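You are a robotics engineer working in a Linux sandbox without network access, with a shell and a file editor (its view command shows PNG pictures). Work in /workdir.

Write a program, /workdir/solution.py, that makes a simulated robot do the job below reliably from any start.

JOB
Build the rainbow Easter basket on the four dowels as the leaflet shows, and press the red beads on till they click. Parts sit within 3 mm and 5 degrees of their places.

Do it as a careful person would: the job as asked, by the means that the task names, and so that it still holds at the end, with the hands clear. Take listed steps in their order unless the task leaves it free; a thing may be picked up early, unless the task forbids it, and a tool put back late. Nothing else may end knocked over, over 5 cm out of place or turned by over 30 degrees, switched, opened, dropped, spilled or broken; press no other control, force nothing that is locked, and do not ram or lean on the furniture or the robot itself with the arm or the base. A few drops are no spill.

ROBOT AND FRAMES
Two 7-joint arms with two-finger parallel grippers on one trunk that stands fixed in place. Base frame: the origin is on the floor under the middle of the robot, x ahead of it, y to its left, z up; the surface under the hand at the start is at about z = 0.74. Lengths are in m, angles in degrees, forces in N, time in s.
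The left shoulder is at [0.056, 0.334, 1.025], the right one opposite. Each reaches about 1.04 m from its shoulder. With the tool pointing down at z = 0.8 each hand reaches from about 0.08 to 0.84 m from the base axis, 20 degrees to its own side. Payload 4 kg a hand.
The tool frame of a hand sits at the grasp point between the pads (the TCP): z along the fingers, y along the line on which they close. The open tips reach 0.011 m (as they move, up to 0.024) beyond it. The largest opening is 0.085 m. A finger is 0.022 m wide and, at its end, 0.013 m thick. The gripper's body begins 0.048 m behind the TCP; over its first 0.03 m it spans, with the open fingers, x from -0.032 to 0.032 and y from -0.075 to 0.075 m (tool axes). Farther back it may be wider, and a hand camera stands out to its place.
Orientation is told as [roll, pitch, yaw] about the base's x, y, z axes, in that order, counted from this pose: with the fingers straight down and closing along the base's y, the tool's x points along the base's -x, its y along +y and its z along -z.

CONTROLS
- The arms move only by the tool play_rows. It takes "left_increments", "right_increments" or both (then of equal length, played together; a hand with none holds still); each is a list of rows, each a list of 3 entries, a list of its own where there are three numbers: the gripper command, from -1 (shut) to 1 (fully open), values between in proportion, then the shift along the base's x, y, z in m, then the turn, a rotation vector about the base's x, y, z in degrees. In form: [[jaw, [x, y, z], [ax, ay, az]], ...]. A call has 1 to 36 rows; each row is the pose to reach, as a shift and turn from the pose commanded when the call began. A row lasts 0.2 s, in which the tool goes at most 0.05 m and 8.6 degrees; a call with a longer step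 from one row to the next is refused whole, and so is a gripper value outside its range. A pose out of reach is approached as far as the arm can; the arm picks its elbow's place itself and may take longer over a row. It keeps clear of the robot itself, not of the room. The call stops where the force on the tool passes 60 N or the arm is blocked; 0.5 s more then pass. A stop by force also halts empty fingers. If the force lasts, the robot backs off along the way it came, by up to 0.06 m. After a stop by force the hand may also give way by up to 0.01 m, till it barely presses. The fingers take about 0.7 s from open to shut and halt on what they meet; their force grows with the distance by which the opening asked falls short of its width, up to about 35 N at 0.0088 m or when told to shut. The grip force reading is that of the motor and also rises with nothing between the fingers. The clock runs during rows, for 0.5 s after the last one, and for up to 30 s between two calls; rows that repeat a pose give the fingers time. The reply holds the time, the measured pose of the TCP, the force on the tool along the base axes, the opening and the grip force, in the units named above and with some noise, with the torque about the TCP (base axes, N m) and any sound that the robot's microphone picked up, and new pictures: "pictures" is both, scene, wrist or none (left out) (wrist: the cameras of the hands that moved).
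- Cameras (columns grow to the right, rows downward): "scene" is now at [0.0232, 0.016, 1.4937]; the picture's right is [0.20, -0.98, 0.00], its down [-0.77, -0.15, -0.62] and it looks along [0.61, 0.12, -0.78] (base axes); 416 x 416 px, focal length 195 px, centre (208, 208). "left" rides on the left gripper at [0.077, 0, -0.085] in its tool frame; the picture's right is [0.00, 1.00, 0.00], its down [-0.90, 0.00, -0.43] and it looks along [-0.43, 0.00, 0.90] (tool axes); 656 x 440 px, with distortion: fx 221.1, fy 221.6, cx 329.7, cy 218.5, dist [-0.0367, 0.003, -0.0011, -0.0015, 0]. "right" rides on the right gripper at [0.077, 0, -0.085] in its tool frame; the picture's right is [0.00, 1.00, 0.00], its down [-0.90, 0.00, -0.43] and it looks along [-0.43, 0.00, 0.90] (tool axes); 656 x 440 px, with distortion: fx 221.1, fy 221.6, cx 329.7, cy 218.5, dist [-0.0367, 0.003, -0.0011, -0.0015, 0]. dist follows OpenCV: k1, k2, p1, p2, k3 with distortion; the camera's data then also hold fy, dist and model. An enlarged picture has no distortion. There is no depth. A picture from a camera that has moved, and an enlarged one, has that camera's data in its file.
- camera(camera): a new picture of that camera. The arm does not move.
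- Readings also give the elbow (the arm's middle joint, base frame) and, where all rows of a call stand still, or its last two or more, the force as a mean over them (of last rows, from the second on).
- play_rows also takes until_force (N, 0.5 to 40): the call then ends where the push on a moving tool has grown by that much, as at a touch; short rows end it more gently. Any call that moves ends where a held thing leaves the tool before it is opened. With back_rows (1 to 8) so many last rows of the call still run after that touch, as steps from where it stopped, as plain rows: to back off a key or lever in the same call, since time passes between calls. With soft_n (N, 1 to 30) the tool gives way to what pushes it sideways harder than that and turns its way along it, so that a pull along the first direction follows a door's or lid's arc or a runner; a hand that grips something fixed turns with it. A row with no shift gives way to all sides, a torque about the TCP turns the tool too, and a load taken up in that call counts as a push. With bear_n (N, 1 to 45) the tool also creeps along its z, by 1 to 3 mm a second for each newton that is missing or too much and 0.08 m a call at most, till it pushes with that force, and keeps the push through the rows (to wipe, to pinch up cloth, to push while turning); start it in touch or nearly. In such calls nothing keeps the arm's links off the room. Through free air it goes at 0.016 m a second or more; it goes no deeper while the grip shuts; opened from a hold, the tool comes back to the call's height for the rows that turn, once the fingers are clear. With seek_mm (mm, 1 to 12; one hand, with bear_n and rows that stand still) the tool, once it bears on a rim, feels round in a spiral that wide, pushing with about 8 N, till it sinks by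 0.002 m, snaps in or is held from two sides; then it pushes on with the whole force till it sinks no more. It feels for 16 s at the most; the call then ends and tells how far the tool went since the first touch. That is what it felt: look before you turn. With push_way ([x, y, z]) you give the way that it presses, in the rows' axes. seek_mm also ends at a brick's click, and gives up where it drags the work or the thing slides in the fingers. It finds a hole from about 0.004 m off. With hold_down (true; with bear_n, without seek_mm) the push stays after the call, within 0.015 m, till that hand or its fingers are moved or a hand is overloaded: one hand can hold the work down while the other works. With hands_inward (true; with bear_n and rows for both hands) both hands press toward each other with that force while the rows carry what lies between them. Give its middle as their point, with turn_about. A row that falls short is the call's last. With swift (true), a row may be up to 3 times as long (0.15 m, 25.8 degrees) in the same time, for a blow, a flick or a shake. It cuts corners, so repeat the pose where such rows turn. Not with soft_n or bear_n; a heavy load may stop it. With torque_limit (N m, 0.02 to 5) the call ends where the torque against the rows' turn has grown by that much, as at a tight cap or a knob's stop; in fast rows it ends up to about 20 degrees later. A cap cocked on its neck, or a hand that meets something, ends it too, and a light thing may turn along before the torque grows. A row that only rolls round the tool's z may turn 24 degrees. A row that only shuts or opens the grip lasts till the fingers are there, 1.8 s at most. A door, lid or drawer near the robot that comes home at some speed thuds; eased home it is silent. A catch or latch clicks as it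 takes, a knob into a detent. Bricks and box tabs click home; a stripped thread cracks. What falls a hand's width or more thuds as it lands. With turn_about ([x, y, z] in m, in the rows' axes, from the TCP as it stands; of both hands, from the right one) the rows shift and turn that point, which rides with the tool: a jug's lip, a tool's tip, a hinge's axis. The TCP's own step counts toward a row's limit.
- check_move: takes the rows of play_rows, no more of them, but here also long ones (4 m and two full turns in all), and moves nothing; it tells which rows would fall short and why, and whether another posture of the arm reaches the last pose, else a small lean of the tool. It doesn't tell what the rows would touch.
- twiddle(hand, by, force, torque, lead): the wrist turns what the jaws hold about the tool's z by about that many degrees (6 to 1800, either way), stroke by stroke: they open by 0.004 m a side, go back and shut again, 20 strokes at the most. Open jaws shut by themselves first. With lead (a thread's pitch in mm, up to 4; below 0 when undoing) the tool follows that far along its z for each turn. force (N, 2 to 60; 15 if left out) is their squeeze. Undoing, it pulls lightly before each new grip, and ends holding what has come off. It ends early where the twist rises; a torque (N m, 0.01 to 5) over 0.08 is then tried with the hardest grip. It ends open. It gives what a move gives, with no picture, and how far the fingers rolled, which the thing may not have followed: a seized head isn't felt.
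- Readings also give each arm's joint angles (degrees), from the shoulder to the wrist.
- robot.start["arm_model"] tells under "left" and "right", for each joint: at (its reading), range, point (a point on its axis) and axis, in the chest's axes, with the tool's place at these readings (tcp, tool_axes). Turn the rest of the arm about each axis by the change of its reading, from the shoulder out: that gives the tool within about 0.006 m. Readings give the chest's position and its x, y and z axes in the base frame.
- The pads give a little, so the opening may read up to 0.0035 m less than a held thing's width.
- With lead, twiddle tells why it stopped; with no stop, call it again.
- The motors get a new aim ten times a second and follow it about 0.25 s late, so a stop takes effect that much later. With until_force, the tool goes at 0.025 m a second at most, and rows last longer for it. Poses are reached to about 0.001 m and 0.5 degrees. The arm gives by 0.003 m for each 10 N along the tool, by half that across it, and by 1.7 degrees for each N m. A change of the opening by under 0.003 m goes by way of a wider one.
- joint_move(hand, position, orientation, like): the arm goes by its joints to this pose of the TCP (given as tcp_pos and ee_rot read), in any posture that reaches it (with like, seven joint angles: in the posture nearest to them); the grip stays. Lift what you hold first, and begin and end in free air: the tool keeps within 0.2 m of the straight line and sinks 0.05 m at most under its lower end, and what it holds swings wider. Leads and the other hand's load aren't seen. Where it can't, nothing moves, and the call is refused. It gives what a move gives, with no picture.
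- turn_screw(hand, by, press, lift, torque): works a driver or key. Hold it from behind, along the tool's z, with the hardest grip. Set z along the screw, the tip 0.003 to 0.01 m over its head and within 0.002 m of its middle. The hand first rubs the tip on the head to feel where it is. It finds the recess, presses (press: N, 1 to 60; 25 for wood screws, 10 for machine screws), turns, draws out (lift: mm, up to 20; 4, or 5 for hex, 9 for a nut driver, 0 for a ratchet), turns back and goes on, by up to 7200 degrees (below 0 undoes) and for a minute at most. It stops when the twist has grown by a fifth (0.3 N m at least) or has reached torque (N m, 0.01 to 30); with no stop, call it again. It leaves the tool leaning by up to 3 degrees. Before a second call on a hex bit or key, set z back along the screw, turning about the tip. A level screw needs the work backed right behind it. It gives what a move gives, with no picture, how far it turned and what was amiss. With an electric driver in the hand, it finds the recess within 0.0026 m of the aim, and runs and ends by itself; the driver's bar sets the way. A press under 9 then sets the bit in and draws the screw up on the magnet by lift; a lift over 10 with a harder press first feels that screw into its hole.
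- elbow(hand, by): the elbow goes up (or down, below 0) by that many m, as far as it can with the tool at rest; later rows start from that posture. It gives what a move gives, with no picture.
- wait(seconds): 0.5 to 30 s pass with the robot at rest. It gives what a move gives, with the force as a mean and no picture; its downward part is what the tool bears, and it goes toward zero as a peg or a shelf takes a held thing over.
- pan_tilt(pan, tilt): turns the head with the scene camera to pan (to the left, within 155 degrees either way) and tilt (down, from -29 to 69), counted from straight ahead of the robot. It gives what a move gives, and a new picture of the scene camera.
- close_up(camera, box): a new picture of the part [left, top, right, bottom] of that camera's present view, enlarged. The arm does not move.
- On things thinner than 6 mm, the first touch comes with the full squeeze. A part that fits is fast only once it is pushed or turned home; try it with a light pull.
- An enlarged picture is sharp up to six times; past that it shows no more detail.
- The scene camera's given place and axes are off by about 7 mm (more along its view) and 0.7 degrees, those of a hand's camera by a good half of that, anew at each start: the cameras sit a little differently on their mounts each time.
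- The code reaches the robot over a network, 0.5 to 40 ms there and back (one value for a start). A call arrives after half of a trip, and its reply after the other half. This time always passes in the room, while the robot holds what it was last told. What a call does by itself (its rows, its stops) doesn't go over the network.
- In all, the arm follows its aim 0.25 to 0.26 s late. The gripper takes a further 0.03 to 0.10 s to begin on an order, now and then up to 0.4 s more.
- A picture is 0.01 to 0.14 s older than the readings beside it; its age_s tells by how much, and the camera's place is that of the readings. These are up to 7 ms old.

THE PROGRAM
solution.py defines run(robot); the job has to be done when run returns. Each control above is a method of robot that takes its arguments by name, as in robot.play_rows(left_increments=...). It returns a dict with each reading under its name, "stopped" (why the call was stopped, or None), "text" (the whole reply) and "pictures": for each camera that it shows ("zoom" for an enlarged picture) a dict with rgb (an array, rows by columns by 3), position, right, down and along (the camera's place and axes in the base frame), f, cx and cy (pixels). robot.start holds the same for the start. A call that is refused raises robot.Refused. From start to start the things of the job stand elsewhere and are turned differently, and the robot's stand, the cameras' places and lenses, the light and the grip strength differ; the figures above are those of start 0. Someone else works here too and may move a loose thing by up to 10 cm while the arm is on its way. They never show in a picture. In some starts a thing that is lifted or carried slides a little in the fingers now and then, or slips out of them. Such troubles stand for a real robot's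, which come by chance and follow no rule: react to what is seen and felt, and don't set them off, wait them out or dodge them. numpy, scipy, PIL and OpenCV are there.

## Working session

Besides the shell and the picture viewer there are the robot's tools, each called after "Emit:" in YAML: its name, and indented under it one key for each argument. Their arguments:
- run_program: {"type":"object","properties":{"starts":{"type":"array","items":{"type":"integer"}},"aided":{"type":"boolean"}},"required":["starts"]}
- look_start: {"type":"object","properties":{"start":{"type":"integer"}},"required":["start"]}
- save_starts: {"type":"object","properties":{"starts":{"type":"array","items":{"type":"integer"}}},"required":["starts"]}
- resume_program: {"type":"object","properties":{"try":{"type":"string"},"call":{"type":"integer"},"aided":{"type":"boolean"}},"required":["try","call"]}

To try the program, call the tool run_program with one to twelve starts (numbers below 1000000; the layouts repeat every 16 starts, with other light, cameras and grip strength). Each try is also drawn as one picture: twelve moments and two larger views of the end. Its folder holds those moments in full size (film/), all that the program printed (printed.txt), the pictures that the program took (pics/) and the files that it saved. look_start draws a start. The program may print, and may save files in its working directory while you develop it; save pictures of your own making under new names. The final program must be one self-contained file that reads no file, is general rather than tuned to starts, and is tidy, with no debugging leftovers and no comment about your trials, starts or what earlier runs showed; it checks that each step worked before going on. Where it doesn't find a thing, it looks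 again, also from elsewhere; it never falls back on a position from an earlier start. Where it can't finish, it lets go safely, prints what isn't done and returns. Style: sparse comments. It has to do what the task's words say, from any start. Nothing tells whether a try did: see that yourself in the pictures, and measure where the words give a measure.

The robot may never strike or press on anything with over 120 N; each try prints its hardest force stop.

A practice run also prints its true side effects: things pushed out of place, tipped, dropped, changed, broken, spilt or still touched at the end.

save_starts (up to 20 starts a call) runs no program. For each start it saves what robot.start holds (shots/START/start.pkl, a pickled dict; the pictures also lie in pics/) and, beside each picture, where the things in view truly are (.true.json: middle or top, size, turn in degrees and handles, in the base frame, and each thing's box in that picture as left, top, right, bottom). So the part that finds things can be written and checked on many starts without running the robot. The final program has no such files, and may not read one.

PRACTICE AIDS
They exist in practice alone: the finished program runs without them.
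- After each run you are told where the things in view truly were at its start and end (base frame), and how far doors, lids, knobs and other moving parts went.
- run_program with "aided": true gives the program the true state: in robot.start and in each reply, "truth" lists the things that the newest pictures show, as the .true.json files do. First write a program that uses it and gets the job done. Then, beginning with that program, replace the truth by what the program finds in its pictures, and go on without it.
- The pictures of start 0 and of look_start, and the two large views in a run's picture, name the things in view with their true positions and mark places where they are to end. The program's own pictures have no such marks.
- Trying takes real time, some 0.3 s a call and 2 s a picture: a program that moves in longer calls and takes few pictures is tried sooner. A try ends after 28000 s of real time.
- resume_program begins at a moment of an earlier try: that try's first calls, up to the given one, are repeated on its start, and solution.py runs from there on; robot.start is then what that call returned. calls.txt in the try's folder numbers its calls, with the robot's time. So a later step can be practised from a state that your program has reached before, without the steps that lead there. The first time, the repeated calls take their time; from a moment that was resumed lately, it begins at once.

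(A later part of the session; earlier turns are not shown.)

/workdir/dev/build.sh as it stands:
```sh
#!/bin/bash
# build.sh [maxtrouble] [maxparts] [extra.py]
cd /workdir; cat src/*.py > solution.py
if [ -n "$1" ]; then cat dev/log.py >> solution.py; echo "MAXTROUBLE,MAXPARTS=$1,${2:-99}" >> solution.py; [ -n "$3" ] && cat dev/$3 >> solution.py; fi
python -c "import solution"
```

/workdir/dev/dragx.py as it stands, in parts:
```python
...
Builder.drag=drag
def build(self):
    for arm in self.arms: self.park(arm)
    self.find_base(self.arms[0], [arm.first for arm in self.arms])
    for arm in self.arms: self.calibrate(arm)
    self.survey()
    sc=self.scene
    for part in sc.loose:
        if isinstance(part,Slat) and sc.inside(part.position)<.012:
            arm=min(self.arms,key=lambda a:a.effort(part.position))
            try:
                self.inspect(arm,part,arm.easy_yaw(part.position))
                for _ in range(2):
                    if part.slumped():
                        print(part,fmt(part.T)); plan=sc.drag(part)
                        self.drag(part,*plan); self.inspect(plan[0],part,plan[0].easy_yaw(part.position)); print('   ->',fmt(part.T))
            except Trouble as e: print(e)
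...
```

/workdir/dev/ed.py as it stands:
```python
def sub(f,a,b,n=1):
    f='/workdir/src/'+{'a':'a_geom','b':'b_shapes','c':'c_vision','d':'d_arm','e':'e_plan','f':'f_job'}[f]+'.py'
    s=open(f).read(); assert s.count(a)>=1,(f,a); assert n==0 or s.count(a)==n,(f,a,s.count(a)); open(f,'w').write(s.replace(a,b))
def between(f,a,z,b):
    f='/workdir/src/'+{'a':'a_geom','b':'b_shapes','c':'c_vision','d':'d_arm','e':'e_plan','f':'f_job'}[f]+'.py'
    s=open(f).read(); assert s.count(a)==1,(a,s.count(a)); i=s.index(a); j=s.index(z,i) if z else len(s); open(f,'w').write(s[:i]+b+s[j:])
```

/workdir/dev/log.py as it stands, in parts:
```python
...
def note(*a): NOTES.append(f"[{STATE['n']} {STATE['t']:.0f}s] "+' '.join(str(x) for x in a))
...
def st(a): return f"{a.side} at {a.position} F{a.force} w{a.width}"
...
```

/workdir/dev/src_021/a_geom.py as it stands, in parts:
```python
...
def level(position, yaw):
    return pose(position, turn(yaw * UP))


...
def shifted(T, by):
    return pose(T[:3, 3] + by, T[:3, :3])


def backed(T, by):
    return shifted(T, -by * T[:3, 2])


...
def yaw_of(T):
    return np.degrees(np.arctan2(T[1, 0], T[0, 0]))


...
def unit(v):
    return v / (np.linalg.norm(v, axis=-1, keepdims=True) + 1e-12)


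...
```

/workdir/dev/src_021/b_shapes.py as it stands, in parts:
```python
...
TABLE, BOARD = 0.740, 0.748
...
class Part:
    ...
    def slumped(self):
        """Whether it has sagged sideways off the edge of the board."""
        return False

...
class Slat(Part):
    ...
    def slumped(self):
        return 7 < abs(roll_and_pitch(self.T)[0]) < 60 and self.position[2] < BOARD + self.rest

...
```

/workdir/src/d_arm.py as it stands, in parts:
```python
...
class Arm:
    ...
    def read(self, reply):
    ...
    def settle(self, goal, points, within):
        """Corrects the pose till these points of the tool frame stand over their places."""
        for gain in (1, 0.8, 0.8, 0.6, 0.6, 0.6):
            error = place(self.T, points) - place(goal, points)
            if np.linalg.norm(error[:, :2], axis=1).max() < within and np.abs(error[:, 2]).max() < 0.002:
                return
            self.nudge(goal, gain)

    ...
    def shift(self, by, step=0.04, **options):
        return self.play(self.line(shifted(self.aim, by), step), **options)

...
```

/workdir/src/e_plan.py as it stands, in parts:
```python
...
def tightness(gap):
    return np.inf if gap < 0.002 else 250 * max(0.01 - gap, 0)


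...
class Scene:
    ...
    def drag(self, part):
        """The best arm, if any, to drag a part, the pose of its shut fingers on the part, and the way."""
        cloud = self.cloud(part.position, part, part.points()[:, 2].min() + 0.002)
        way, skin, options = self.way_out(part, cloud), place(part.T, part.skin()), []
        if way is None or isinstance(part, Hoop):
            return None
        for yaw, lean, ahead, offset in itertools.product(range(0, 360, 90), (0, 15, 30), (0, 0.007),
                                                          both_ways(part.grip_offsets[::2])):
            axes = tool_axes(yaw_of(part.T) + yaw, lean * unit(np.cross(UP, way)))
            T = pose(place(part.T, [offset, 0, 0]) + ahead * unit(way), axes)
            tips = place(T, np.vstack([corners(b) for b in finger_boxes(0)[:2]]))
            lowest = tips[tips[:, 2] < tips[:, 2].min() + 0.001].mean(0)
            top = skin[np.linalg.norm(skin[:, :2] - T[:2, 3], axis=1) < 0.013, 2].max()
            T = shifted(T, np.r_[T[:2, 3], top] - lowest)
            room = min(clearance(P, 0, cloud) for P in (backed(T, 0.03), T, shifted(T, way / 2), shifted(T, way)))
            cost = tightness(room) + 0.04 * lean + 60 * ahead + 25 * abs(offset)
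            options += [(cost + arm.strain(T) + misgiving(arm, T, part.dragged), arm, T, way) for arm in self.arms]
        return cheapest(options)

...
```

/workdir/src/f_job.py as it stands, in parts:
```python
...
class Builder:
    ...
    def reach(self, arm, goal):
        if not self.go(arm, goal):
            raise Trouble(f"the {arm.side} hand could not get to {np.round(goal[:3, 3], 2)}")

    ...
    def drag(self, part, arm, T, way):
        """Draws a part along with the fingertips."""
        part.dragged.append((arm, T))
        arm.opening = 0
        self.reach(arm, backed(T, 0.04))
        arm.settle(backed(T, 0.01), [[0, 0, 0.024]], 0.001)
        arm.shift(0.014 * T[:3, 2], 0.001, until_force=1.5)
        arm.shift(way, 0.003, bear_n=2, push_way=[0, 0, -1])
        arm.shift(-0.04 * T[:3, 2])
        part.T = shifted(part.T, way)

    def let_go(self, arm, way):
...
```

Emit:
run_program:
  starts: [140]
  aided: true

```text
start 140: the program ran to its end; ended at 180 s after 143 calls; force stops 0; side effects: none; picture: runs/025_start140/film.png
truly, at the start (base frame, m): dowel base middle [0.528, 0.06, 0.794], turned 174.0 degrees; basket slat middle [0.404, 0.044, 0.749], turned -90.0 degrees; basket slat middle [0.553, 0.275, 0.752], turned -88.0 degrees; basket slat middle [0.661, -0.125, 0.752], turned -90.0 degrees; basket slat middle [0.715, 0.275, 0.752], turned -88.0 degrees; basket slat middle [0.495, 0.501, 0.749], turned 0.0 degrees; basket slat middle [0.581, -0.108, 0.752], turned 46.0 degrees; basket slat middle [0.601, 0.304, 0.752], turned -93.0 degrees; basket slat middle [0.736, -0.189, 0.752], turned -53.0 degrees; basket slat middle [0.436, -0.176, 0.752], turned 98.0 degrees; basket slat middle [0.407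, 0.256, 0.752], turned -74.0 degrees; basket slat middle [0.568, -0.281, 0.752], turned 51.0 degrees; basket slat middle [0.674, 0.417, 0.752], turned 89.0 degrees; basket hoop middle [0.719, 0.092, 0.792], turned -159.0 degrees; wooden bead middle [0.605, 0.453, 0.757], turned -149.0 degrees; wooden bead middle [0.786, 0.267, 0.749], turned 72.0 degrees
truly, at the end (base frame, m): dowel base middle [0.528, 0.06, 0.794], turned 174.0 degrees; basket slat middle [0.414, 0.044, 0.752], turned -90.0 degrees; basket slat middle [0.553, 0.275, 0.752], turned -88.0 degrees; basket slat middle [0.661, -0.125, 0.752], turned -90.0 degrees; basket slat middle [0.715, 0.275, 0.752], turned -88.0 degrees; basket slat middle [0.495, 0.492, 0.752], turned 0.0 degrees; basket slat middle [0.581, -0.108, 0.752], turned 46.0 degrees; basket slat middle [0.601, 0.304, 0.752], turned -93.0 degrees; basket slat middle [0.736, -0.189, 0.752], turned -53.0 degrees; basket slat middle [0.436, -0.176, 0.752], turned 98.0 degrees; basket slat middle [0.418, 0.26, 0.752], turned -73.0 degrees; basket slat middle [0.568, -0.281, 0.752], turned 51.0 degrees; basket slat middle [0.674, 0.417, 0.752], turned 89.0 degrees; basket hoop middle [0.719, 0.092, 0.792], turned -159.0 degrees; blue t-shirt middle [0.51, -0.638, 0.763]
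purple slat [0.403  0.0449 0.7483] y90.0 rp[-38.2  -0.2]
   -> [0.4129 0.0448 0.7525] y90.0 rp[ 0. -0.]
green slat [0.4946 0.5011 0.7489] y0.1 rp[-37.8  -0.1]
   -> [0.4947 0.4919 0.7525] y-0.1 rp[ 0. -0.]
orange slat [0.4071 0.2562 0.7514] y105.7 rp[-13.7   4.2]
   -> [0.4175 0.2606 0.7525] y106.5 rp[ 0. -0.]
time 180 calls 143 troubles 0
```

```bash
cd /workdir && grep -E "spy|TRUTH" runs/025_start140/notes.txt | cut -c1-700 | head -30
```

```text
[62 104s] TRUTH [{'name': 'dowel base', 'centre': [0.528, 0.06, 0.794], 'size': [0.15, 0.15, 0.091], 'yaw': 174.0, 'tilt': 0, 'foot_top_z': [0.748, 0.839]}, {'name': 'basket slat', 'centre': [0.404, 0.044, 0.749], 'size': [0.14, 0.018, 0.009], 'yaw': -90.0, 'tilt': 36, 'foot_top_z': [0.74, 0.758]}, {'name': 'basket slat', 'centre': [0.553, 0.275, 0.752], 'size': [0.14, 0.018, 0.009], 'yaw': -88.0, 'tilt': 0, 'foot_top_z': [0.748, 0.757]}, {'name': 'basket slat', 'centre': [0.661, -0.125, 0.752], 'size': [0.14, 0.018, 0.009], 'yaw': -90.0, 'tilt': 0, 'foot_top_z': [0.748, 0.757]}, {'name': 'basket slat', 'centre': [0.715, 0.275, 0.752], 'size': [0.14, 0.018, 0.009], 'yaw': -88.0, 'tilt': 0, '
[62 104s]    spy above left at [0.4038 0.0451 0.7917] F[-0.4 -0.7  0.4] w0.0001 []
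[64 107s]    spy touch left at [0.4034 0.0447 0.7815] F[-1.1 -0.1  0.7] w0.0001 []
[66 108s]    spy drag0 left at [0.4099 0.0448 0.7811] F[ 1.4 -0.5  2.8] w0.0001 []
[68 109s]    spy drag1 left at [0.4137 0.0452 0.7809] F[-0.3  0.1  0.7] w0.0001 []
[70 110s]    spy drag2 left at [0.4179 0.0443 0.7808] F[-0.9  0.1  2.6] w0.0001 []
[72 111s]    spy drag3 left at [0.4232 0.0448 0.7807] F[-0.5 -1.1  1.5] w0.0001 []
[74 112s]    spy up left at [0.4235 0.0465 0.8189] F[0.  0.2 0.4] w0.0001 []
[90 130s]    spy above left at [0.4946 0.5003 0.793 ] F[ 0.  -0.2  0.1] w0.0001 []
[92 134s]    spy touch left at [0.4953 0.4999 0.7807] F[-0.1 -0.6  0.3] w0.0001 []
[94 134s]    spy drag0 left at [0.4952 0.4949 0.7809] F[ 0.2 -0.1  1.8] w0.0001 []
[96 136s]    spy drag1 left at [0.4953 0.4893 0.7808] F[1.  0.4 2.6] w0.0001 []
[98 136s]    spy drag2 left at [0.4953 0.4853 0.7808] F[-0.3  1.3  2.3] w0.0001 []
[100 137s]    spy drag3 left at [0.4952 0.4806 0.7807] F[1.  0.8 2.6] w0.0001 []
[102 138s]    spy up left at [0.4948 0.48   0.8212] F[-0.1 -0.1 -0.7] w0.0001 []
[117 153s]    spy above left at [0.4079 0.2562 0.7914] F[-0.2 -0.2  0.5] w0.0 []
[119 156s]    spy touch left at [0.4066 0.2561 0.7807] F[-0.5 -0.1  0.8] w0.0 []
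[121 157s]    spy drag0 left at [0.4115 0.2572 0.7809] F[-0.9 -0.5  2.8] w0.0 []
[123 158s]    spy drag1 left at [0.4166 0.2585 0.781 ] F[-1.6  0.6  3.1] w0.0 []
[125 159s]    spy drag2 left at [0.4213 0.26   0.7808] F[-1.6 -0.5  2.8] w0.0 []
[127 160s]    spy drag3 left at [0.425  0.2617 0.7806] F[-1.  -1.   3.7] w0.0 []
[129 161s]    spy up left at [0.4264 0.2616 0.8198] F[ 0.2 -0.2  0.7] w0.0 []
```

```bash
cd /workdir && cat > /tmp/e.py <<'EOF'
import sys; sys.path.insert(0,'dev')
from ed import *
sub('f','''        arm.shift(way, 0.003, bear_n=2, push_way=[0, 0, -1])
        arm.shift(-0.04 * T[:3, 2])
        part.T = shifted(part.T, way)
''','''        for share in (0, 0.25, 0.25, 0.25, 0.25):
            arm.shift(share * way, 0.003, bear_n=2, push_way=[0, 0, -1])
        arm.shift(-0.04 * T[:3, 2])
        if part.slumped():
            part.T = level((*(part.position + way / 2)[:2], BOARD + part.rest), yaw_of(part.T))
        else:
            part.T = shifted(part.T, way)
''')
sub('e','''            cost = tightness(room) + 0.04 * lean + 60 * ahead + 25 * abs(offset)
''','''            cost = tightness(room) + 0.04 * lean + 60 * ahead + 25 * abs(offset - high_end)
''')
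sub('e','''            return None
        for yaw, lean, ahead, offset in''','''            return None
        high_end = np.clip(part.T[2, 0], -0.03, 0.03)
        for yaw, lean, ahead, offset in''')
s=open('dev/dragx.py').read(); open('dev/dragx.py','w').write(s[s.index('def build(self)'):])
EOF
python /tmp/e.py; dev/build.sh 7 99 dragx.py
```

```text
(no output)
```

Emit:
run_program:
  starts: [138,124,106,134]
  aided: true

```text
start 138: the program ran to its end; ended at 157 s after 100 calls; force stops 0; side effects: none; picture: runs/026_start138/film.png
truly, at the start (base frame, m): dowel base middle [0.411, 0.105, 0.794], turned 95.0 degrees; basket slat middle [0.359, -0.095, 0.752], turned -13.0 degrees; basket slat middle [0.467, 0.338, 0.752], turned -80.0 degrees; basket slat middle [0.561, -0.069, 0.752], turned -91.0 degrees; basket slat middle [0.439, 0.536, 0.752], turned -140.0 degrees; basket slat middle [0.352, 0.334, 0.752], turned -93.0 degrees; basket slat middle [0.482, -0.11, 0.752], turned -88.0 degrees; basket slat middle [0.662, 0.327, 0.751], turned 97.0 degrees; basket slat middle [0.655, -0.157, 0.749], turned 89.0 degrees; basket slat middle [0.41, -0.286, 0.752], turned 170.0 degrees; basket slat middle [0.406, 0.333, 0.752], turned -91.0 degrees; basket slat middle [0.563, -0.233, 0.752], turned -118.0 degrees; basket slat middle [0.568, 0.331, 0.752], turned -91.0 degrees; basket hoop middle [0.619, 0.147, 0.792], turned 70.0 degrees; wooden bead middle [0.344, 0.493, 0.757], turned 0.0 degrees; wooden bead middle [0.541, 0.49, 0.757], turned 23.0 degrees
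truly, at the end (base frame, m): dowel base middle [0.411, 0.105, 0.794], turned 95.0 degrees; basket slat middle [0.359, -0.095, 0.752], turned -13.0 degrees; basket slat middle [0.467, 0.338, 0.752], turned -80.0 degrees; basket slat middle [0.561, -0.069, 0.752], turned -91.0 degrees; basket slat middle [0.439, 0.536, 0.752], turned -140.0 degrees; basket slat middle [0.352, 0.334, 0.752], turned -93.0 degrees; basket slat middle [0.482, -0.11, 0.752], turned -88.0 degrees; basket slat middle [0.662, 0.327, 0.751], turned 97.0 degrees; basket slat middle [0.64, -0.157, 0.752], turned 89.0 degrees; basket slat middle [0.41, -0.286, 0.752], turned 170.0 degrees; basket slat middle [0.406, 0.333, 0.752], turned -91.0 degrees; basket slat middle [0.563, -0.233, 0.752], turned -118.0 degrees; basket slat middle [0.568, 0.331, 0.752], turned -91.0 degrees; basket hoop middle [0.619, 0.147, 0.792], turned 70.0 degrees; wooden bead middle [0.344, 0.493, 0.757], turned 0.0 degrees; wooden bead middle [0.541, 0.49, 0.757], turned 23.0 degrees
yellow slat [ 0.6547 -0.1575  0.7489] y89.0 rp[34.5 -0.1]
   -> [ 0.6397 -0.1569  0.7525] y89.1 rp[ 0. -0.]
time 157 calls 100 troubles 0

start 124: the program ran to its end; ended at 229 s after 152 calls; force stops 0; side effects: none; picture: runs/026_start124/film.png
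truly, at the start (base frame, m): dowel base middle [0.528, 0.06, 0.794], turned 174.0 degrees; basket slat middle [0.404, 0.044, 0.749], turned -90.0 degrees; basket slat middle [0.553, 0.275, 0.752], turned -88.0 degrees; basket slat middle [0.661, -0.125, 0.752], turned -90.0 degrees; basket slat middle [0.715, 0.275, 0.752], turned -88.0 degrees; basket slat middle [0.495, 0.501, 0.749], turned 0.0 degrees; basket slat middle [0.581, -0.108, 0.752], turned 46.0 degrees; basket slat middle [0.601, 0.304, 0.752], turned -93.0 degrees; basket slat middle [0.736, -0.189, 0.752], turned -53.0 degrees; basket slat middle [0.436, -0.176, 0.752], turned 98.0 degrees; basket slat middle [0.407, 0.256, 0.752], turned -74.0 degrees; basket slat middle [0.568, -0.281, 0.752], turned 51.0 degrees; basket slat middle [0.674, 0.417, 0.752], turned 89.0 degrees; basket hoop middle [0.719, 0.092, 0.792], turned -159.0 degrees; wooden bead middle [0.605, 0.453, 0.757], turned -149.0 degrees; wooden bead middle [0.786, 0.267, 0.749], turned 72.0 degrees
truly, at the end (base frame, m): dowel base middle [0.528, 0.06, 0.794], turned 174.0 degrees; basket slat middle [0.404, 0.045, 0.749], turned -90.0 degrees; basket slat middle [0.553, 0.275, 0.752], turned -88.0 degrees; basket slat middle [0.661, -0.125, 0.752], turned -90.0 degrees; basket slat middle [0.715, 0.275, 0.752], turned -88.0 degrees; basket slat middle [0.495, 0.491, 0.752], turned 0.0 degrees; basket slat middle [0.581, -0.108, 0.752], turned 46.0 degrees; basket slat middle [0.601, 0.304, 0.752], turned -93.0 degrees; basket slat middle [0.736, -0.189, 0.752], turned -53.0 degrees; basket slat middle [0.436, -0.176, 0.752], turned 98.0 degrees; basket slat middle [0.418, 0.259, 0.752], turned -73.0 degrees; basket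 slat middle [0.568, -0.281, 0.752], turned 51.0 degrees; basket slat middle [0.674, 0.417, 0.752], turned 89.0 degrees; basket hoop middle [0.719, 0.092, 0.792], turned -159.0 degrees; wooden bead middle [0.605, 0.453, 0.757], turned -149.0 degrees; wooden bead middle [0.493, -0.093, 0.757], turned -26.0 degrees
purple slat [0.4033 0.0442 0.749 ] y90.0 rp[-35.5   0.1]
   -> [0.4029 0.0445 0.7486] y90.0 rp[-33.7   0. ]
purple slat [0.4029 0.0445 0.7486] y90.0 rp[-33.7   0. ]
   -> [0.4037 0.0449 0.7496] y89.9 rp[-36.6   0. ]
green slat [0.4947 0.5005 0.7491] y0.0 rp[-39.   0.]
   -> [0.4951 0.5012 0.7493] y0.0 rp[-36.7  -0.2]
green slat [0.4951 0.5012 0.7493] y0.0 rp[-36.7  -0.2]
   -> [0.495  0.4912 0.7525] y-0.0 rp[ 0. -0.]
orange slat [0.4073 0.2554 0.752 ] y105.7 rp[-14.    4.4]
   -> [0.4181 0.2587 0.7525] y106.8 rp[ 0. -0.]
time 229 calls 152 troubles 0

start 106: the program ran to its end; ended at 151 s after 99 calls; force stops 0; side effects: none; picture: runs/026_start106/film.png
truly, at the start (base frame, m): dowel base middle [0.411, 0.105, 0.794], turned 95.0 degrees; basket slat middle [0.359, -0.095, 0.752], turned -13.0 degrees; basket slat middle [0.467, 0.338, 0.752], turned -80.0 degrees; basket slat middle [0.561, -0.07, 0.752], turned -91.0 degrees; basket slat middle [0.439, 0.536, 0.752], turned -140.0 degrees; basket slat middle [0.352, 0.334, 0.752], turned -93.0 degrees; basket slat middle [0.482, -0.11, 0.752], turned -88.0 degrees; basket slat middle [0.662, 0.327, 0.751], turned 97.0 degrees; basket slat middle [0.655, -0.158, 0.749], turned 89.0 degrees; basket slat middle [0.41, -0.286, 0.752], turned 170.0 degrees; basket slat middle [0.406, 0.333, 0.752], turned -91.0 degrees; basket slat middle [0.563, -0.234, 0.752], turned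 -118.0 degrees; basket slat middle [0.568, 0.33, 0.752], turned -91.0 degrees; basket hoop middle [0.619, 0.146, 0.792], turned 70.0 degrees; wooden bead middle [0.345, 0.493, 0.757], turned 0.0 degrees; wooden bead middle [0.542, 0.49, 0.757], turned 23.0 degrees
truly, at the end (base frame, m): dowel base middle [0.411, 0.105, 0.794], turned 95.0 degrees; basket slat middle [0.359, -0.095, 0.752], turned -13.0 degrees; basket slat middle [0.467, 0.338, 0.752], turned -80.0 degrees; basket slat middle [0.561, -0.07, 0.752], turned -91.0 degrees; basket slat middle [0.439, 0.536, 0.752], turned -140.0 degrees; basket slat middle [0.352, 0.334, 0.752], turned -93.0 degrees; basket slat middle [0.482, -0.11, 0.752], turned -88.0 degrees; basket slat middle [0.662, 0.327, 0.751], turned 97.0 degrees; basket slat middle [0.642, -0.157, 0.752], turned 89.0 degrees; basket slat middle [0.41, -0.286, 0.752], turned 170.0 degrees; basket slat middle [0.406, 0.333, 0.752], turned -91.0 degrees; basket slat middle [0.563, -0.234, 0.752], turned -118.0 degrees; basket slat middle [0.568, 0.33, 0.752], turned -91.0 degrees; basket hoop middle [0.619, 0.146, 0.792], turned 70.0 degrees; wooden bead middle [0.345, 0.493, 0.757], turned 0.0 degrees; wooden bead middle [0.542, 0.49, 0.757], turned 23.0 degrees
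yellow slat [ 0.655  -0.1575  0.7498] y89.0 rp[34.3 -0.1]
   -> [ 0.6427 -0.1572  0.7525] y88.6 rp[ 0. -0.]
time 151 calls 99 troubles 0

start 134: the program ran to its end; ended at 163 s after 106 calls; force stops 0; side effects: none; picture: runs/026_start134/film.png
truly, at the start (base frame, m): dowel base middle [0.417, 0.206, 0.794], turned -173.0 degrees; basket slat middle [0.471, -0.027, 0.752], turned -84.0 degrees; basket slat middle [0.411, 0.542, 0.752], turned -176.0 degrees; basket slat middle [0.611, -0.025, 0.752], turned -90.0 degrees; basket slat middle [0.637, 0.52, 0.752], turned 8.0 degrees; basket slat middle [0.395, 0.375, 0.752], turned -92.0 degrees; basket slat middle [0.744, 0.086, 0.744], turned -78.0 degrees; basket slat middle [0.676, 0.325, 0.752], turned -114.0 degrees; basket slat middle [0.662, -0.048, 0.752], turned -92.0 degrees; basket slat middle [0.353, -0.154, 0.75], turned 85.0 degrees; basket slat middle [0.449, 0.375, 0.752], turned -90.0 degrees; basket slat middle [0.536, -0.213, 0.752], turned -156.0 degrees; basket slat middle [0.707, 0.46, 0.752], turned -178.0 degrees; basket hoop middle [0.625, 0.175, 0.792], turned -90.0 degrees; wooden bead middle [0.564, 0.435, 0.757], turned -41.0 degrees; wooden bead middle [0.441, 0.478, 0.757], turned -140.0 degrees
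truly, at the end (base frame, m): dowel base middle [0.417, 0.206, 0.794], turned -173.0 degrees; basket slat middle [0.471, -0.027, 0.752], turned -84.0 degrees; basket slat middle [0.411, 0.542, 0.752], turned -176.0 degrees; basket slat middle [0.611, -0.025, 0.752], turned -90.0 degrees; basket slat middle [0.637, 0.52, 0.752], turned 8.0 degrees; basket slat middle [0.395, 0.375, 0.752], turned -92.0 degrees; basket slat middle [0.744, 0.086, 0.744], turned -78.0 degrees; basket slat middle [0.676, 0.325, 0.752], turned -114.0 degrees; basket slat middle [0.662, -0.048, 0.752], turned -92.0 degrees; basket slat middle [0.354, -0.156, 0.749], turned 90.0 degrees; basket slat middle [0.449, 0.375, 0.752], turned -90.0 degrees; basket slat middle [0.536, -0.213, 0.752], turned -156.0 degrees; basket slat middle [0.707, 0.46, 0.752], turned -178.0 degrees; basket hoop middle [0.625, 0.175, 0.792], turned -90.0 degrees; wooden bead middle [0.564, 0.435, 0.757], turned -41.0 degrees; wooden bead middle [0.441, 0.478, 0.757], turned -140.0 degrees
orange slat [ 0.3524 -0.1547  0.7504] y85.0 rp[-21.5  -2. ]
   -> [ 0.3546 -0.1561  0.7502] y90.0 rp[-42.   -0.3]
orange slat [ 0.3546 -0.1561  0.7502] y90.0 rp[-42.   -0.3]
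   -> [ 0.3543 -0.1564  0.7499] y90.0 rp[-40.3  -0.2]
time 163 calls 106 troubles 0
```

```bash
cd /workdir && for r in 026_start124 026_start134 026_start138 026_start106 025_start140; do echo "## $r"; grep -E "\] (drag|shift)|reply" runs/$r/notes.txt | cut -c1-210 | head -50; done
```

```text
## 026_start124
[57 101s] drag purple slat left at [0.4033 0.0442 0.782 ] lean[ 0. -0.] way [ 0.02 -0.    0.  ] 0.5s
[61 111s] shift left at [0.4029 0.0428 0.7814] F[-0.5 -0.4 -0.9] w0.0002 by [ 0.     0.    -0.014]
[62 112s] shift left at [0.4041 0.043  0.7817] F[-0.1  0.2  2.4] w0.0002 by [ 0. -0.  0.]
[63 112s] shift left at [0.4085 0.0434 0.7813] F[-0.2  0.7  0.1] w0.0002 by [ 0.005 -0.     0.   ]
[64 113s] shift left at [0.4132 0.0427 0.781 ] F[-0.6  0.6  2.5] w0.0002 by [ 0.005 -0.     0.   ]
[65 114s] shift left at [0.4183 0.0422 0.7809] F[-1.  -0.1  2.6] w0.0002 by [ 0.005 -0.     0.   ]
[66 115s] shift left at [0.4236 0.043  0.7808] F[-1.9 -0.3  3.2] w0.0002 by [ 0.005 -0.     0.   ]
[73 122s] drag purple slat right at [0.4029 0.0565 0.7815] lean[ 0. -0.] way [0.02 0.   0.  ] 0.5s
[77 136s] shift right at [0.4034 0.0549 0.7808] F[0.1 0.5 0.3] w0.0 by [ 0.     0.    -0.014]
[78 137s] shift right at [0.4037 0.0552 0.7806] F[-0.2  0.2  1.1] w0.0 by [0. 0. 0.]
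[79 138s] shift right at [0.408  0.055  0.7805] F[-0.3  0.7  1.6] w0.0 by [0.005 0.    0.   ]
[80 139s] shift right at [0.4135 0.0552 0.7807] F[-0.2  0.3 -0.3] w0.0 by [0.005 0.    0.   ]
[81 140s] shift right at [0.4181 0.0554 0.7809] F[-0.9 -0.3  2.8] w0.0 by [0.005 0.    0.   ]
[82 141s] shift right at [0.4236 0.055  0.7808] F[-0.3 -0.2  2.9] w0.0 by [0.005 0.    0.   ]
[99 161s] drag green slat left at [0.4947 0.5005 0.7824] lean[ 0. -0.] way [ 0.   -0.02  0.  ] 0.3s
[103 170s] shift left at [0.4953 0.5013 0.7818] F[-0.4 -0.3  0. ] w0.0001 by [ 0.     0.    -0.014]
[104 171s] shift left at [0.4956 0.5015 0.7818] F[1.1 0.2 0.7] w0.0001 by [ 0. -0.  0.]
[105 172s] shift left at [0.4955 0.4963 0.7815] F[ 0.8 -0.1 -0.2] w0.0001 by [ 0.    -0.005  0.   ]
[106 173s] shift left at [0.4952 0.4919 0.781 ] F[0.3 0.6 1.8] w0.0001 by [ 0.    -0.005  0.   ]
[107 174s] shift left at [0.4948 0.4859 0.7808] F[-0.5  0.4  0.6] w0.0001 by [ 0.    -0.005  0.   ]
[108 175s] shift left at [0.4952 0.4817 0.7791] F[ 0.1 -0.4  0.3] w0.0001 by [ 0.    -0.005  0.   ]
[115 181s] drag green slat left at [0.4951 0.5012 0.7825] lean[ 0. -0.] way [ 0.   -0.02  0.  ] 0.4s
[118 190s] shift left at [0.4942 0.4998 0.7816] F[ 0.   0.3 -1. ] w0.0 by [ 0.     0.    -0.014]
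[119 190s] shift left at [0.4944 0.5    0.7814] F[0.6 0.3 1.9] w0.0 by [ 0. -0.  0.]
[120 192s] shift left at [0.4937 0.4943 0.7809] F[ 0.1  0.8 -0.1] w0.0 by [ 0.    -0.005  0.   ]
[121 192s] shift left at [0.4941 0.4909 0.7807] F[-0.3  0.9  2.2] w0.0 by [ 0.    -0.005  0.   ]
[122 193s] shift left at [0.494  0.4851 0.7806] F[0.6 0.8 2.8] w0.0 by [ 0.    -0.005  0.   ]
[123 194s] shift left at [0.4943 0.4807 0.7809] F[0.1 1.4 2. ] w0.0 by [ 0.    -0.005  0.   ]
[136 207s] drag orange slat left at [0.418  0.217  0.7866] lean[ 0. -0.] way [0.0193 0.0054 0.    ] 0.4s
[139 214s] shift left at [0.4181 0.2182 0.7834] F[-0.2  0.3  0.3] w0.0 by [ 0.     0.    -0.014]
[140 215s] shift left at [0.4181 0.2181 0.7824] F[ 0.2 -0.6 -0.4] w0.0 by [0. 0. 0.]
[141 216s] shift left at [0.4228 0.2194 0.781 ] F[ 0.4  0.6 -0.4] w0.0 by [0.0048 0.0014 0.    ]
[142 217s] shift left at [0.4277 0.2208 0.7809] F[-1.5  0.9  2.6] w0.0 by [0.0048 0.0014 0.    ]
[143 218s] shift left at [0.4334 0.2224 0.7808] F[-1.1 -1.2  2.4] w0.0 by [0.0048 0.0014 0.    ]
[144 219s] shift left at [0.4371 0.2238 0.7808] F[-0.7 -0.3  3.2] w0.0 by [0.0048 0.0014 0.    ]
## 026_start134
[69 114s] drag orange slat right at [ 0.3559 -0.1149  0.7839] lean[ 0. -0.] way [ 0.0199 -0.0017  0.    ] 0.4s
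[72 122s] shift right at [ 0.3557 -0.1149  0.7817] F[-0.3  0.3  0.7] w0.0 by [ 0.     0.    -0.014]
[73 123s] shift right at [ 0.3559 -0.1149  0.7816] F[0.  0.3 1.3] w0.0 by [ 0. -0.  0.]
[74 124s] shift right at [ 0.3608 -0.1151  0.7808] F[0.5 0.2 0.5] w0.0 by [ 0.005  -0.0004  0.    ]
[75 125s] shift right at [ 0.3657 -0.1149  0.7806] F[-1.3 -0.7  3.6] w0.0 by [ 0.005  -0.0004  0.    ]
[76 126s] shift right at [ 0.3707 -0.1159  0.7809] F[ 1.  -0.3  1.1] w0.0 by [ 0.005  -0.0004  0.    ]
[77 126s] shift right at [ 0.3756 -0.1164  0.7797] F[ 0.1  0.6 -0.5] w0.0 by [ 0.005  -0.0004  0.    ]
[84 133s] drag orange slat right at [ 0.3546 -0.1561  0.7838] lean[ 0. -0.] way [0.02 0.   0.  ] 0.4s
[87 142s] shift right at [ 0.3549 -0.1557  0.7807] F[ 0.2 -0.3  0.3] w0.0 by [ 0.     0.    -0.014]
[88 143s] shift right at [ 0.355  -0.1556  0.7807] F[-0.7 -0.4  1.4] w0.0 by [0. 0. 0.]
[89 144s] shift right at [ 0.3604 -0.1561  0.7808] F[0.2 1.  2.8] w0.0 by [0.005 0.    0.   ]
[90 145s] shift right at [ 0.3643 -0.156   0.7807] F[-1.1  0.3  2.8] w0.0 by [0.005 0.    0.   ]
[91 146s] shift right at [ 0.3693 -0.1564  0.7808] F[-1.9  0.2  2.9] w0.0 by [0.005 0.    0.   ]
[92 147s] shift right at [ 0.3756 -0.1562  0.7806] F[0.9 0.4 3.3] w0.0 by [0.005 0.    0.   ]
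## 026_start138
[69 113s] drag yellow slat right at [ 0.6547 -0.1575  0.7819] lean[ 0. -0.] way [-0.02    0.0003  0.    ] 0.4s
[73 122s] shift right at [ 0.6531 -0.1573  0.7816] F[0.8 0.3 1.2] w0.0001 by [ 0.     0.    -0.014]
[74 122s] shift right at [ 0.6531 -0.1573  0.7816] F[-1.  -0.5  2. ] w0.0001 by [-0.  0.  0.]
[75 123s] shift right at [ 0.6481 -0.1575  0.7812] F[0.1 0.6 0.7] w0.0001 by [-0.005   0.0001  0.    ]
[76 124s] shift right at [ 0.6441 -0.1577  0.7807] F[ 0.4 -0.9  2. ] w0.0001 by [-0.005   0.0001  0.    ]
[77 125s] shift right at [ 0.6383 -0.1573  0.7808] F[ 0.7 -0.5  1.7] w0.0001 by [-0.005   0.0001  0.    ]
[78 126s] shift right at [ 0.6334 -0.1571  0.7811] F[0.6 0.4 1.5] w0.0001 by [-0.005   0.0001  0.    ]
## 026_start106
[69 108s] drag yellow slat right at [ 0.655  -0.1575  0.7828] lean[ 0. -0.] way [-0.02    0.0003  0.    ] 0.4s
[72 116s] shift right at [ 0.6546 -0.1575  0.7817] F[-0.6 -0.9  1.3] w0.0001 by [ 0.     0.    -0.014]
[73 116s] shift right at [ 0.6546 -0.1575  0.7817] F[-0.5  0.1  1.5] w0.0001 by [-0.  0.  0.]
[74 117s] shift right at [ 0.6493 -0.1574  0.7812] F[-1.   0.8  0.4] w0.0001 by [-0.005   0.0001  0.    ]
[75 118s] shift right at [ 0.6451 -0.1573  0.7809] F[ 1.2 -0.1  1.5] w0.0001 by [-0.005   0.0001  0.    ]
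[76 119s] shift right at [ 0.6392 -0.1565  0.7809] F[ 0.6 -0.7  1.3] w0.0001 by [-0.005   0.0001  0.    ]
[77 120s] shift right at [ 0.6337 -0.157   0.7808] F[ 1.3 -0.7  0.7] w0.0001 by [-0.005   0.0001  0.    ]
## 025_start140
[58 98s] drag purple slat left at [0.403  0.0449 0.7816] lean[ 0. -0.] way [ 0.02 -0.    0.  ] 0.5s
[63 107s] shift left at [0.4034 0.0447 0.7815] F[-1.1 -0.1  0.7] w0.0001 by [ 0.     0.    -0.014]
[65 108s] shift left at [0.4099 0.0448 0.7811] F[ 1.4 -0.5  2.8] w0.0001 by [ 0.005 -0.     0.   ]
[67 109s] shift left at [0.4137 0.0452 0.7809] F[-0.3  0.1  0.7] w0.0001 by [ 0.005 -0.     0.   ]
[69 110s] shift left at [0.4179 0.0443 0.7808] F[-0.9  0.1  2.6] w0.0001 by [ 0.005 -0.     0.   ]
[71 111s] shift left at [0.4232 0.0448 0.7807] F[-0.5 -1.1  1.5] w0.0001 by [ 0.005 -0.     0.   ]
[86 125s] drag green slat left at [0.4946 0.5011 0.7821] lean[ 0. -0.] way [ 0.   -0.02  0.  ] 0.3s
[91 134s] shift left at [0.4953 0.4999 0.7807] F[-0.1 -0.6  0.3] w0.0001 by [ 0.     0.    -0.014]
[93 134s] shift left at [0.4952 0.4949 0.7809] F[ 0.2 -0.1  1.8] w0.0001 by [ 0.    -0.005  0.   ]
[95 136s] shift left at [0.4953 0.4893 0.7808] F[1.  0.4 2.6] w0.0001 by [ 0.    -0.005  0.   ]
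[97 136s] shift left at [0.4953 0.4853 0.7808] F[-0.3  1.3  2.3] w0.0001 by [ 0.    -0.005  0.   ]
[99 137s] shift left at [0.4952 0.4806 0.7807] F[1.  0.8 2.6] w0.0001 by [ 0.    -0.005  0.   ]
[114 149s] drag orange slat left at [0.4071 0.2562 0.7826] lean[ 0. -0.] way [0.0193 0.0054 0.    ] 0.4s
[118 156s] shift left at [0.4066 0.2561 0.7807] F[-0.5 -0.1  0.8] w0.0 by [ 0.     0.    -0.014]
[120 157s] shift left at [0.4115 0.2572 0.7809] F[-0.9 -0.5  2.8] w0.0 by [0.0048 0.0014 0.    ]
[122 158s] shift left at [0.4166 0.2585 0.781 ] F[-1.6  0.6  3.1] w0.0 by [0.0048 0.0014 0.    ]
[124 159s] shift left at [0.4213 0.26   0.7808] F[-1.6 -0.5  2.8] w0.0 by [0.0048 0.0014 0.    ]
[126 160s] shift left at [0.425  0.2617 0.7806] F[-1.  -1.   3.7] w0.0 by [0.0048 0.0014 0.    ]
```

```bash
cd /workdir && cp dev/dragx.py dev/dragb.py && cat > /tmp/h.py <<'EOF'
def spy(arm,part,tag):
    r=arm.robot.camera(camera=arm.side)
    ts=[t for t in r.get('truth') or [] if t['name']=='basket slat']
    t=min(ts,key=lambda t:np.linalg.norm(part.position-t['centre'])) if ts else {}
    note('   spy',tag,st(arm),t.get('centre'),t.get('tilt'),t.get('yaw'))
FORCES=itertools.cycle([2])
def drag(self, part, arm, T, way):
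    part.dragged.append((arm, T)); f=next(FORCES)
    arm.opening = 0
    self.reach(arm, backed(T, 0.04))
    arm.settle(backed(T, 0.01), [[0, 0, 0.024]], 0.001); spy(arm,part,f'above {f} N, along closing axis {abs(unit(way)@T[:3,1]):.1f}')
    arm.shift(0.014 * T[:3, 2], 0.001, until_force=1.5); spy(arm,part,'touch')
    for i in (0,1,1,1,1):
        arm.shift(i*way/4, 0.003, bear_n=f, push_way=[0, 0, -1]); spy(arm,part,f'drag{i}')
    arm.shift(-0.04 * T[:3, 2]); spy(arm,part,'up')
    part.T = level((*(part.position + way / 2)[:2], BOARD + part.rest), yaw_of(part.T))
Builder.drag=drag
EOF
cat /tmp/h.py dev/dragb.py > dev/dragx.py; dev/build.sh 7 99 dragx.py
```

```text
(no output)
```

Emit:
run_program:
  starts: [124,134]
  aided: true

```text
start 124: the program ran to its end; ended at 233 s after 176 calls; force stops 0; side effects: none; picture: runs/027_start124/film.png
truly, at the start (base frame, m): dowel base middle [0.528, 0.06, 0.794], turned 174.0 degrees; basket slat middle [0.404, 0.044, 0.749], turned -90.0 degrees; basket slat middle [0.553, 0.275, 0.752], turned -88.0 degrees; basket slat middle [0.661, -0.125, 0.752], turned -90.0 degrees; basket slat middle [0.715, 0.275, 0.752], turned -88.0 degrees; basket slat middle [0.495, 0.501, 0.749], turned 0.0 degrees; basket slat middle [0.581, -0.108, 0.752], turned 46.0 degrees; basket slat middle [0.601, 0.304, 0.752], turned -93.0 degrees; basket slat middle [0.736, -0.189, 0.752], turned -53.0 degrees; basket slat middle [0.436, -0.176, 0.752], turned 98.0 degrees; basket slat middle [0.407, 0.256, 0.752], turned -74.0 degrees; basket slat middle [0.568, -0.281, 0.752], turned 51.0 degrees; basket slat middle [0.674, 0.417, 0.752], turned 89.0 degrees; basket hoop middle [0.719, 0.092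, 0.792], turned -159.0 degrees; wooden bead middle [0.605, 0.453, 0.757], turned -149.0 degrees; wooden bead middle [0.786, 0.267, 0.749], turned 72.0 degrees
truly, at the end (base frame, m): dowel base middle [0.528, 0.06, 0.794], turned 174.0 degrees; basket slat middle [0.397, 0.046, 0.744], turned -91.0 degrees; basket slat middle [0.553, 0.275, 0.752], turned -88.0 degrees; basket slat middle [0.661, -0.125, 0.752], turned -90.0 degrees; basket slat middle [0.715, 0.275, 0.752], turned -88.0 degrees; basket slat middle [0.495, 0.491, 0.752], turned 0.0 degrees; basket slat middle [0.581, -0.108, 0.752], turned 46.0 degrees; basket slat middle [0.601, 0.304, 0.752], turned -93.0 degrees; basket slat middle [0.736, -0.189, 0.752], turned -53.0 degrees; basket slat middle [0.436, -0.176, 0.752], turned 98.0 degrees; basket slat middle [0.417, 0.259, 0.752], turned -74.0 degrees; basket slat middle [0.568, -0.281, 0.752], turned 51.0 degrees; basket slat middle [0.674, 0.417, 0.752], turned 89.0 degrees; basket hoop middle [0.719, 0.092, 0.792], turned -159.0 degrees; wooden bead middle [0.493, -0.093, 0.757], turned -26.0 degrees; blue t-shirt middle [0.51, -0.638, 0.763]
purple slat [0.4035 0.0442 0.7481] y89.9 rp[-34.7  -0.2]
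   -> [0.3971 0.0459 0.7445] y88.6 rp[ 0. -0.]
green slat [0.4946 0.5004 0.7486] y-0.0 rp[-39.   -0.1]
   -> [0.4947 0.4908 0.7525] y-0.1 rp[ 0. -0.]
orange slat [0.4073 0.2555 0.7515] y105.6 rp[-14.    4.1]
   -> [0.4168 0.2586 0.7525] y106.2 rp[ 0. -0.]
time 233 calls 176 troubles 0

start 134: the program ran to its end; ended at 170 s after 114 calls; force stops 0; side effects: none; picture: runs/027_start134/film.png
truly, at the start (base frame, m): dowel base middle [0.417, 0.206, 0.794], turned -173.0 degrees; basket slat middle [0.471, -0.027, 0.752], turned -84.0 degrees; basket slat middle [0.411, 0.542, 0.752], turned -176.0 degrees; basket slat middle [0.611, -0.025, 0.752], turned -90.0 degrees; basket slat middle [0.637, 0.52, 0.752], turned 8.0 degrees; basket slat middle [0.395, 0.375, 0.752], turned -92.0 degrees; basket slat middle [0.744, 0.086, 0.744], turned -78.0 degrees; basket slat middle [0.676, 0.325, 0.752], turned -114.0 degrees; basket slat middle [0.662, -0.048, 0.752], turned -92.0 degrees; basket slat middle [0.353, -0.154, 0.75], turned 85.0 degrees; basket slat middle [0.449, 0.375, 0.752], turned -90.0 degrees; basket slat middle [0.536, -0.213, 0.752], turned -156.0 degrees; basket slat middle [0.707, 0.46, 0.752], turned -178.0 degrees; basket hoop middle [0.625, 0.175, 0.792], turned -90.0 degrees; wooden bead middle [0.564, 0.435, 0.757], turned -41.0 degrees; wooden bead middle [0.441, 0.478, 0.757], turned -140.0 degrees
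truly, at the end (base frame, m): dowel base middle [0.417, 0.206, 0.794], turned -173.0 degrees; basket slat middle [0.471, -0.027, 0.752], turned -84.0 degrees; basket slat middle [0.411, 0.542, 0.752], turned -176.0 degrees; basket slat middle [0.611, -0.025, 0.752], turned -90.0 degrees; basket slat middle [0.637, 0.52, 0.752], turned 8.0 degrees; basket slat middle [0.395, 0.375, 0.752], turned -92.0 degrees; basket slat middle [0.744, 0.086, 0.744], turned -78.0 degrees; basket slat middle [0.676, 0.325, 0.752], turned -114.0 degrees; basket slat middle [0.662, -0.048, 0.752], turned -92.0 degrees; basket slat middle [0.345, -0.154, 0.744], turned 87.0 degrees; basket slat middle [0.449, 0.375, 0.752], turned -90.0 degrees; basket slat middle [0.536, -0.213, 0.752], turned -156.0 degrees; basket slat middle [0.707, 0.46, 0.752], turned -178.0 degrees; basket hoop middle [0.625, 0.175, 0.792], turned -90.0 degrees; wooden bead middle [0.564, 0.435, 0.757], turned -41.0 degrees; wooden bead middle [0.441, 0.478, 0.757], turned -140.0 degrees
orange slat [ 0.3524 -0.1546  0.7505] y84.9 rp[-21.9  -2.1]
   -> [ 0.3449 -0.1547  0.7445] y86.7 rp[ 0. -0.]
time 170 calls 114 troubles 0
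```

```bash
cd /workdir && grep -hE "spy" runs/027_start1*/notes.txt | cut -c1-200
```

```text
[62 115s]    spy above 2 N, along closing axis 1.0 right at [0.4038 0.0556 0.7915] F[ 0.2 -0.5  0. ] w0.0 [0.404, 0.044, 0.749] 36 -90.0
[64 119s]    spy touch right at [0.4043 0.0558 0.7806] F[ 0.8  0.9 -0.2] w0.0 [0.403, 0.044, 0.749] 35 -90.0
[66 120s]    spy drag0 right at [0.4042 0.0545 0.7801] F[0.2 0.7 1.5] w0.0 [0.403, 0.044, 0.749] 33 -90.0
[68 121s]    spy drag1 right at [0.4093 0.0547 0.7809] F[-0.5  0.4  3. ] w0.0 [0.404, 0.044, 0.752] 3 -90.0
[70 122s]    spy drag1 right at [0.4136 0.0553 0.781 ] F[-0.9 -0.2  3.6] w0.0 [0.406, 0.045, 0.752] 0 -90.0
[72 123s]    spy drag1 right at [0.4185 0.0549 0.7805] F[-1.1 -0.1  3.3] w0.0 [0.407, 0.045, 0.752] 0 -91.0
[74 124s]    spy drag1 right at [0.4247 0.0544 0.7806] F[ 0.3 -2.2  2.6] w0.0 [0.408, 0.045, 0.754] 11 -91.0
[76 125s]    spy up right at [0.4243 0.0531 0.8191] F[-0.4 -0.1 -0.3] w0.0 [0.397, 0.046, 0.744] 0 -91.0
[114 176s]    spy above 2 N, along closing axis 1.0 left at [0.4954 0.4998 0.7921] F[-0.2  0.3 -0.2] w0.0 [0.495, 0.501, 0.749] 39 0.0
[116 180s]    spy touch left at [0.4959 0.5    0.7805] F[0.2 0.7 1.3] w0.0 [0.495, 0.502, 0.749] 33 0.0
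[118 180s]    spy drag0 left at [0.496  0.5002 0.7803] F[0.3 0.4 2.1] w0.0 [0.495, 0.502, 0.749] 34 0.0
[120 182s]    spy drag1 left at [0.4961 0.4951 0.7807] F[0.2 0.5 3. ] w0.0 [0.495, 0.5, 0.752] 2 0.0
[122 182s]    spy drag1 left at [0.4956 0.4899 0.7807] F[-0.3  1.1  2.6] w0.0 [0.495, 0.498, 0.752] 0 0.0
[124 184s]    spy drag1 left at [0.4958 0.4844 0.7808] F[0.7 0.5 1.6] w0.0 [0.495, 0.492, 0.752] 0 0.0
[126 184s]    spy drag1 left at [0.4954 0.4792 0.7808] F[0.  1.8 2.5] w0.0 [0.495, 0.491, 0.752] 0 0.0
[128 186s]    spy up left at [0.4953 0.4795 0.8208] F[-0.3  0.  -0.3] w0.0 [0.495, 0.491, 0.752] 0 0.0
[144 201s]    spy above 2 N, along closing axis 0.0 left at [0.418  0.2166 0.7967] F[0.  0.  0.1] w0.0002 [0.407, 0.256, 0.752] 16 -74.0
[146 204s]    spy touch left at [0.4177 0.2162 0.782 ] F[-0.1  0.3  0. ] w0.0002 [0.408, 0.256, 0.752] 4 -74.0
[148 205s]    spy drag0 left at [0.4179 0.2162 0.7812] F[-0.1  0.7  0.6] w0.0002 [0.408, 0.256, 0.752] 1 -74.0
[150 206s]    spy drag1 left at [0.4222 0.2174 0.781 ] F[-0.7 -1.7  2.8] w0.0002 [0.41, 0.257, 0.752] 0 -74.0
[152 207s]    spy drag1 left at [0.427  0.2187 0.7808] F[-0.5  0.2  2.5] w0.0002 [0.412, 0.257, 0.752] 0 -74.0
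[154 208s]    spy drag1 left at [0.4322 0.2199 0.7807] F[-1.8 -0.4  2.4] w0.0002 [0.416, 0.258, 0.752] 0 -74.0
[156 209s]    spy drag1 left at [0.4367 0.2214 0.7808] F[-1.8 -1.2  2.8] w0.0002 [0.417, 0.259, 0.752] 0 -74.0
[158 210s]    spy up left at [0.4358 0.2232 0.8207] F[0.7 0.7 0.7] w0.0002 [0.417, 0.259, 0.752] 0 -74.0
[72 122s]    spy above 2 N, along closing axis 0.0 right at [ 0.3555 -0.1146  0.7942] F[-0.2 -0.5 -0.2] w0.0 [0.353, -0.154, 0.75] 22 85.0
[74 126s]    spy touch right at [ 0.356  -0.1144  0.7819] F[-0.3 -0.1  1.2] w0.0 [0.352, -0.154, 0.751] 12 85.0
[76 126s]    spy drag0 right at [ 0.3562 -0.1143  0.7815] F[1.  0.7 1.7] w0.0 [0.352, -0.154, 0.751] 8 85.0
[78 127s]    spy drag1 right at [ 0.3608 -0.1149  0.7797] F[0.  0.8 0.3] w0.0 [0.345, -0.154, 0.744] 0 87.0
[80 128s]    spy drag1 right at [ 0.3659 -0.115   0.7784] F[-0.5  0.8  0. ] w0.0 [0.345, -0.154, 0.744] 0 87.0
[82 129s]    spy drag1 right at [ 0.3706 -0.1154  0.7765] F[-0.7 -0.1 -0.1] w0.0 [0.345, -0.154, 0.744] 0 87.0
[84 130s]    spy drag1 right at [ 0.3761 -0.1153  0.7753] F[ 0.  -0.3 -0.2] w0.0 [0.345, -0.154, 0.744] 0 87.0
[86 131s]    spy up right at [ 0.3764 -0.1167  0.8149] F[0.1 0.7 0. ] w0.0 [0.345, -0.154, 0.744] 0 87.0
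```

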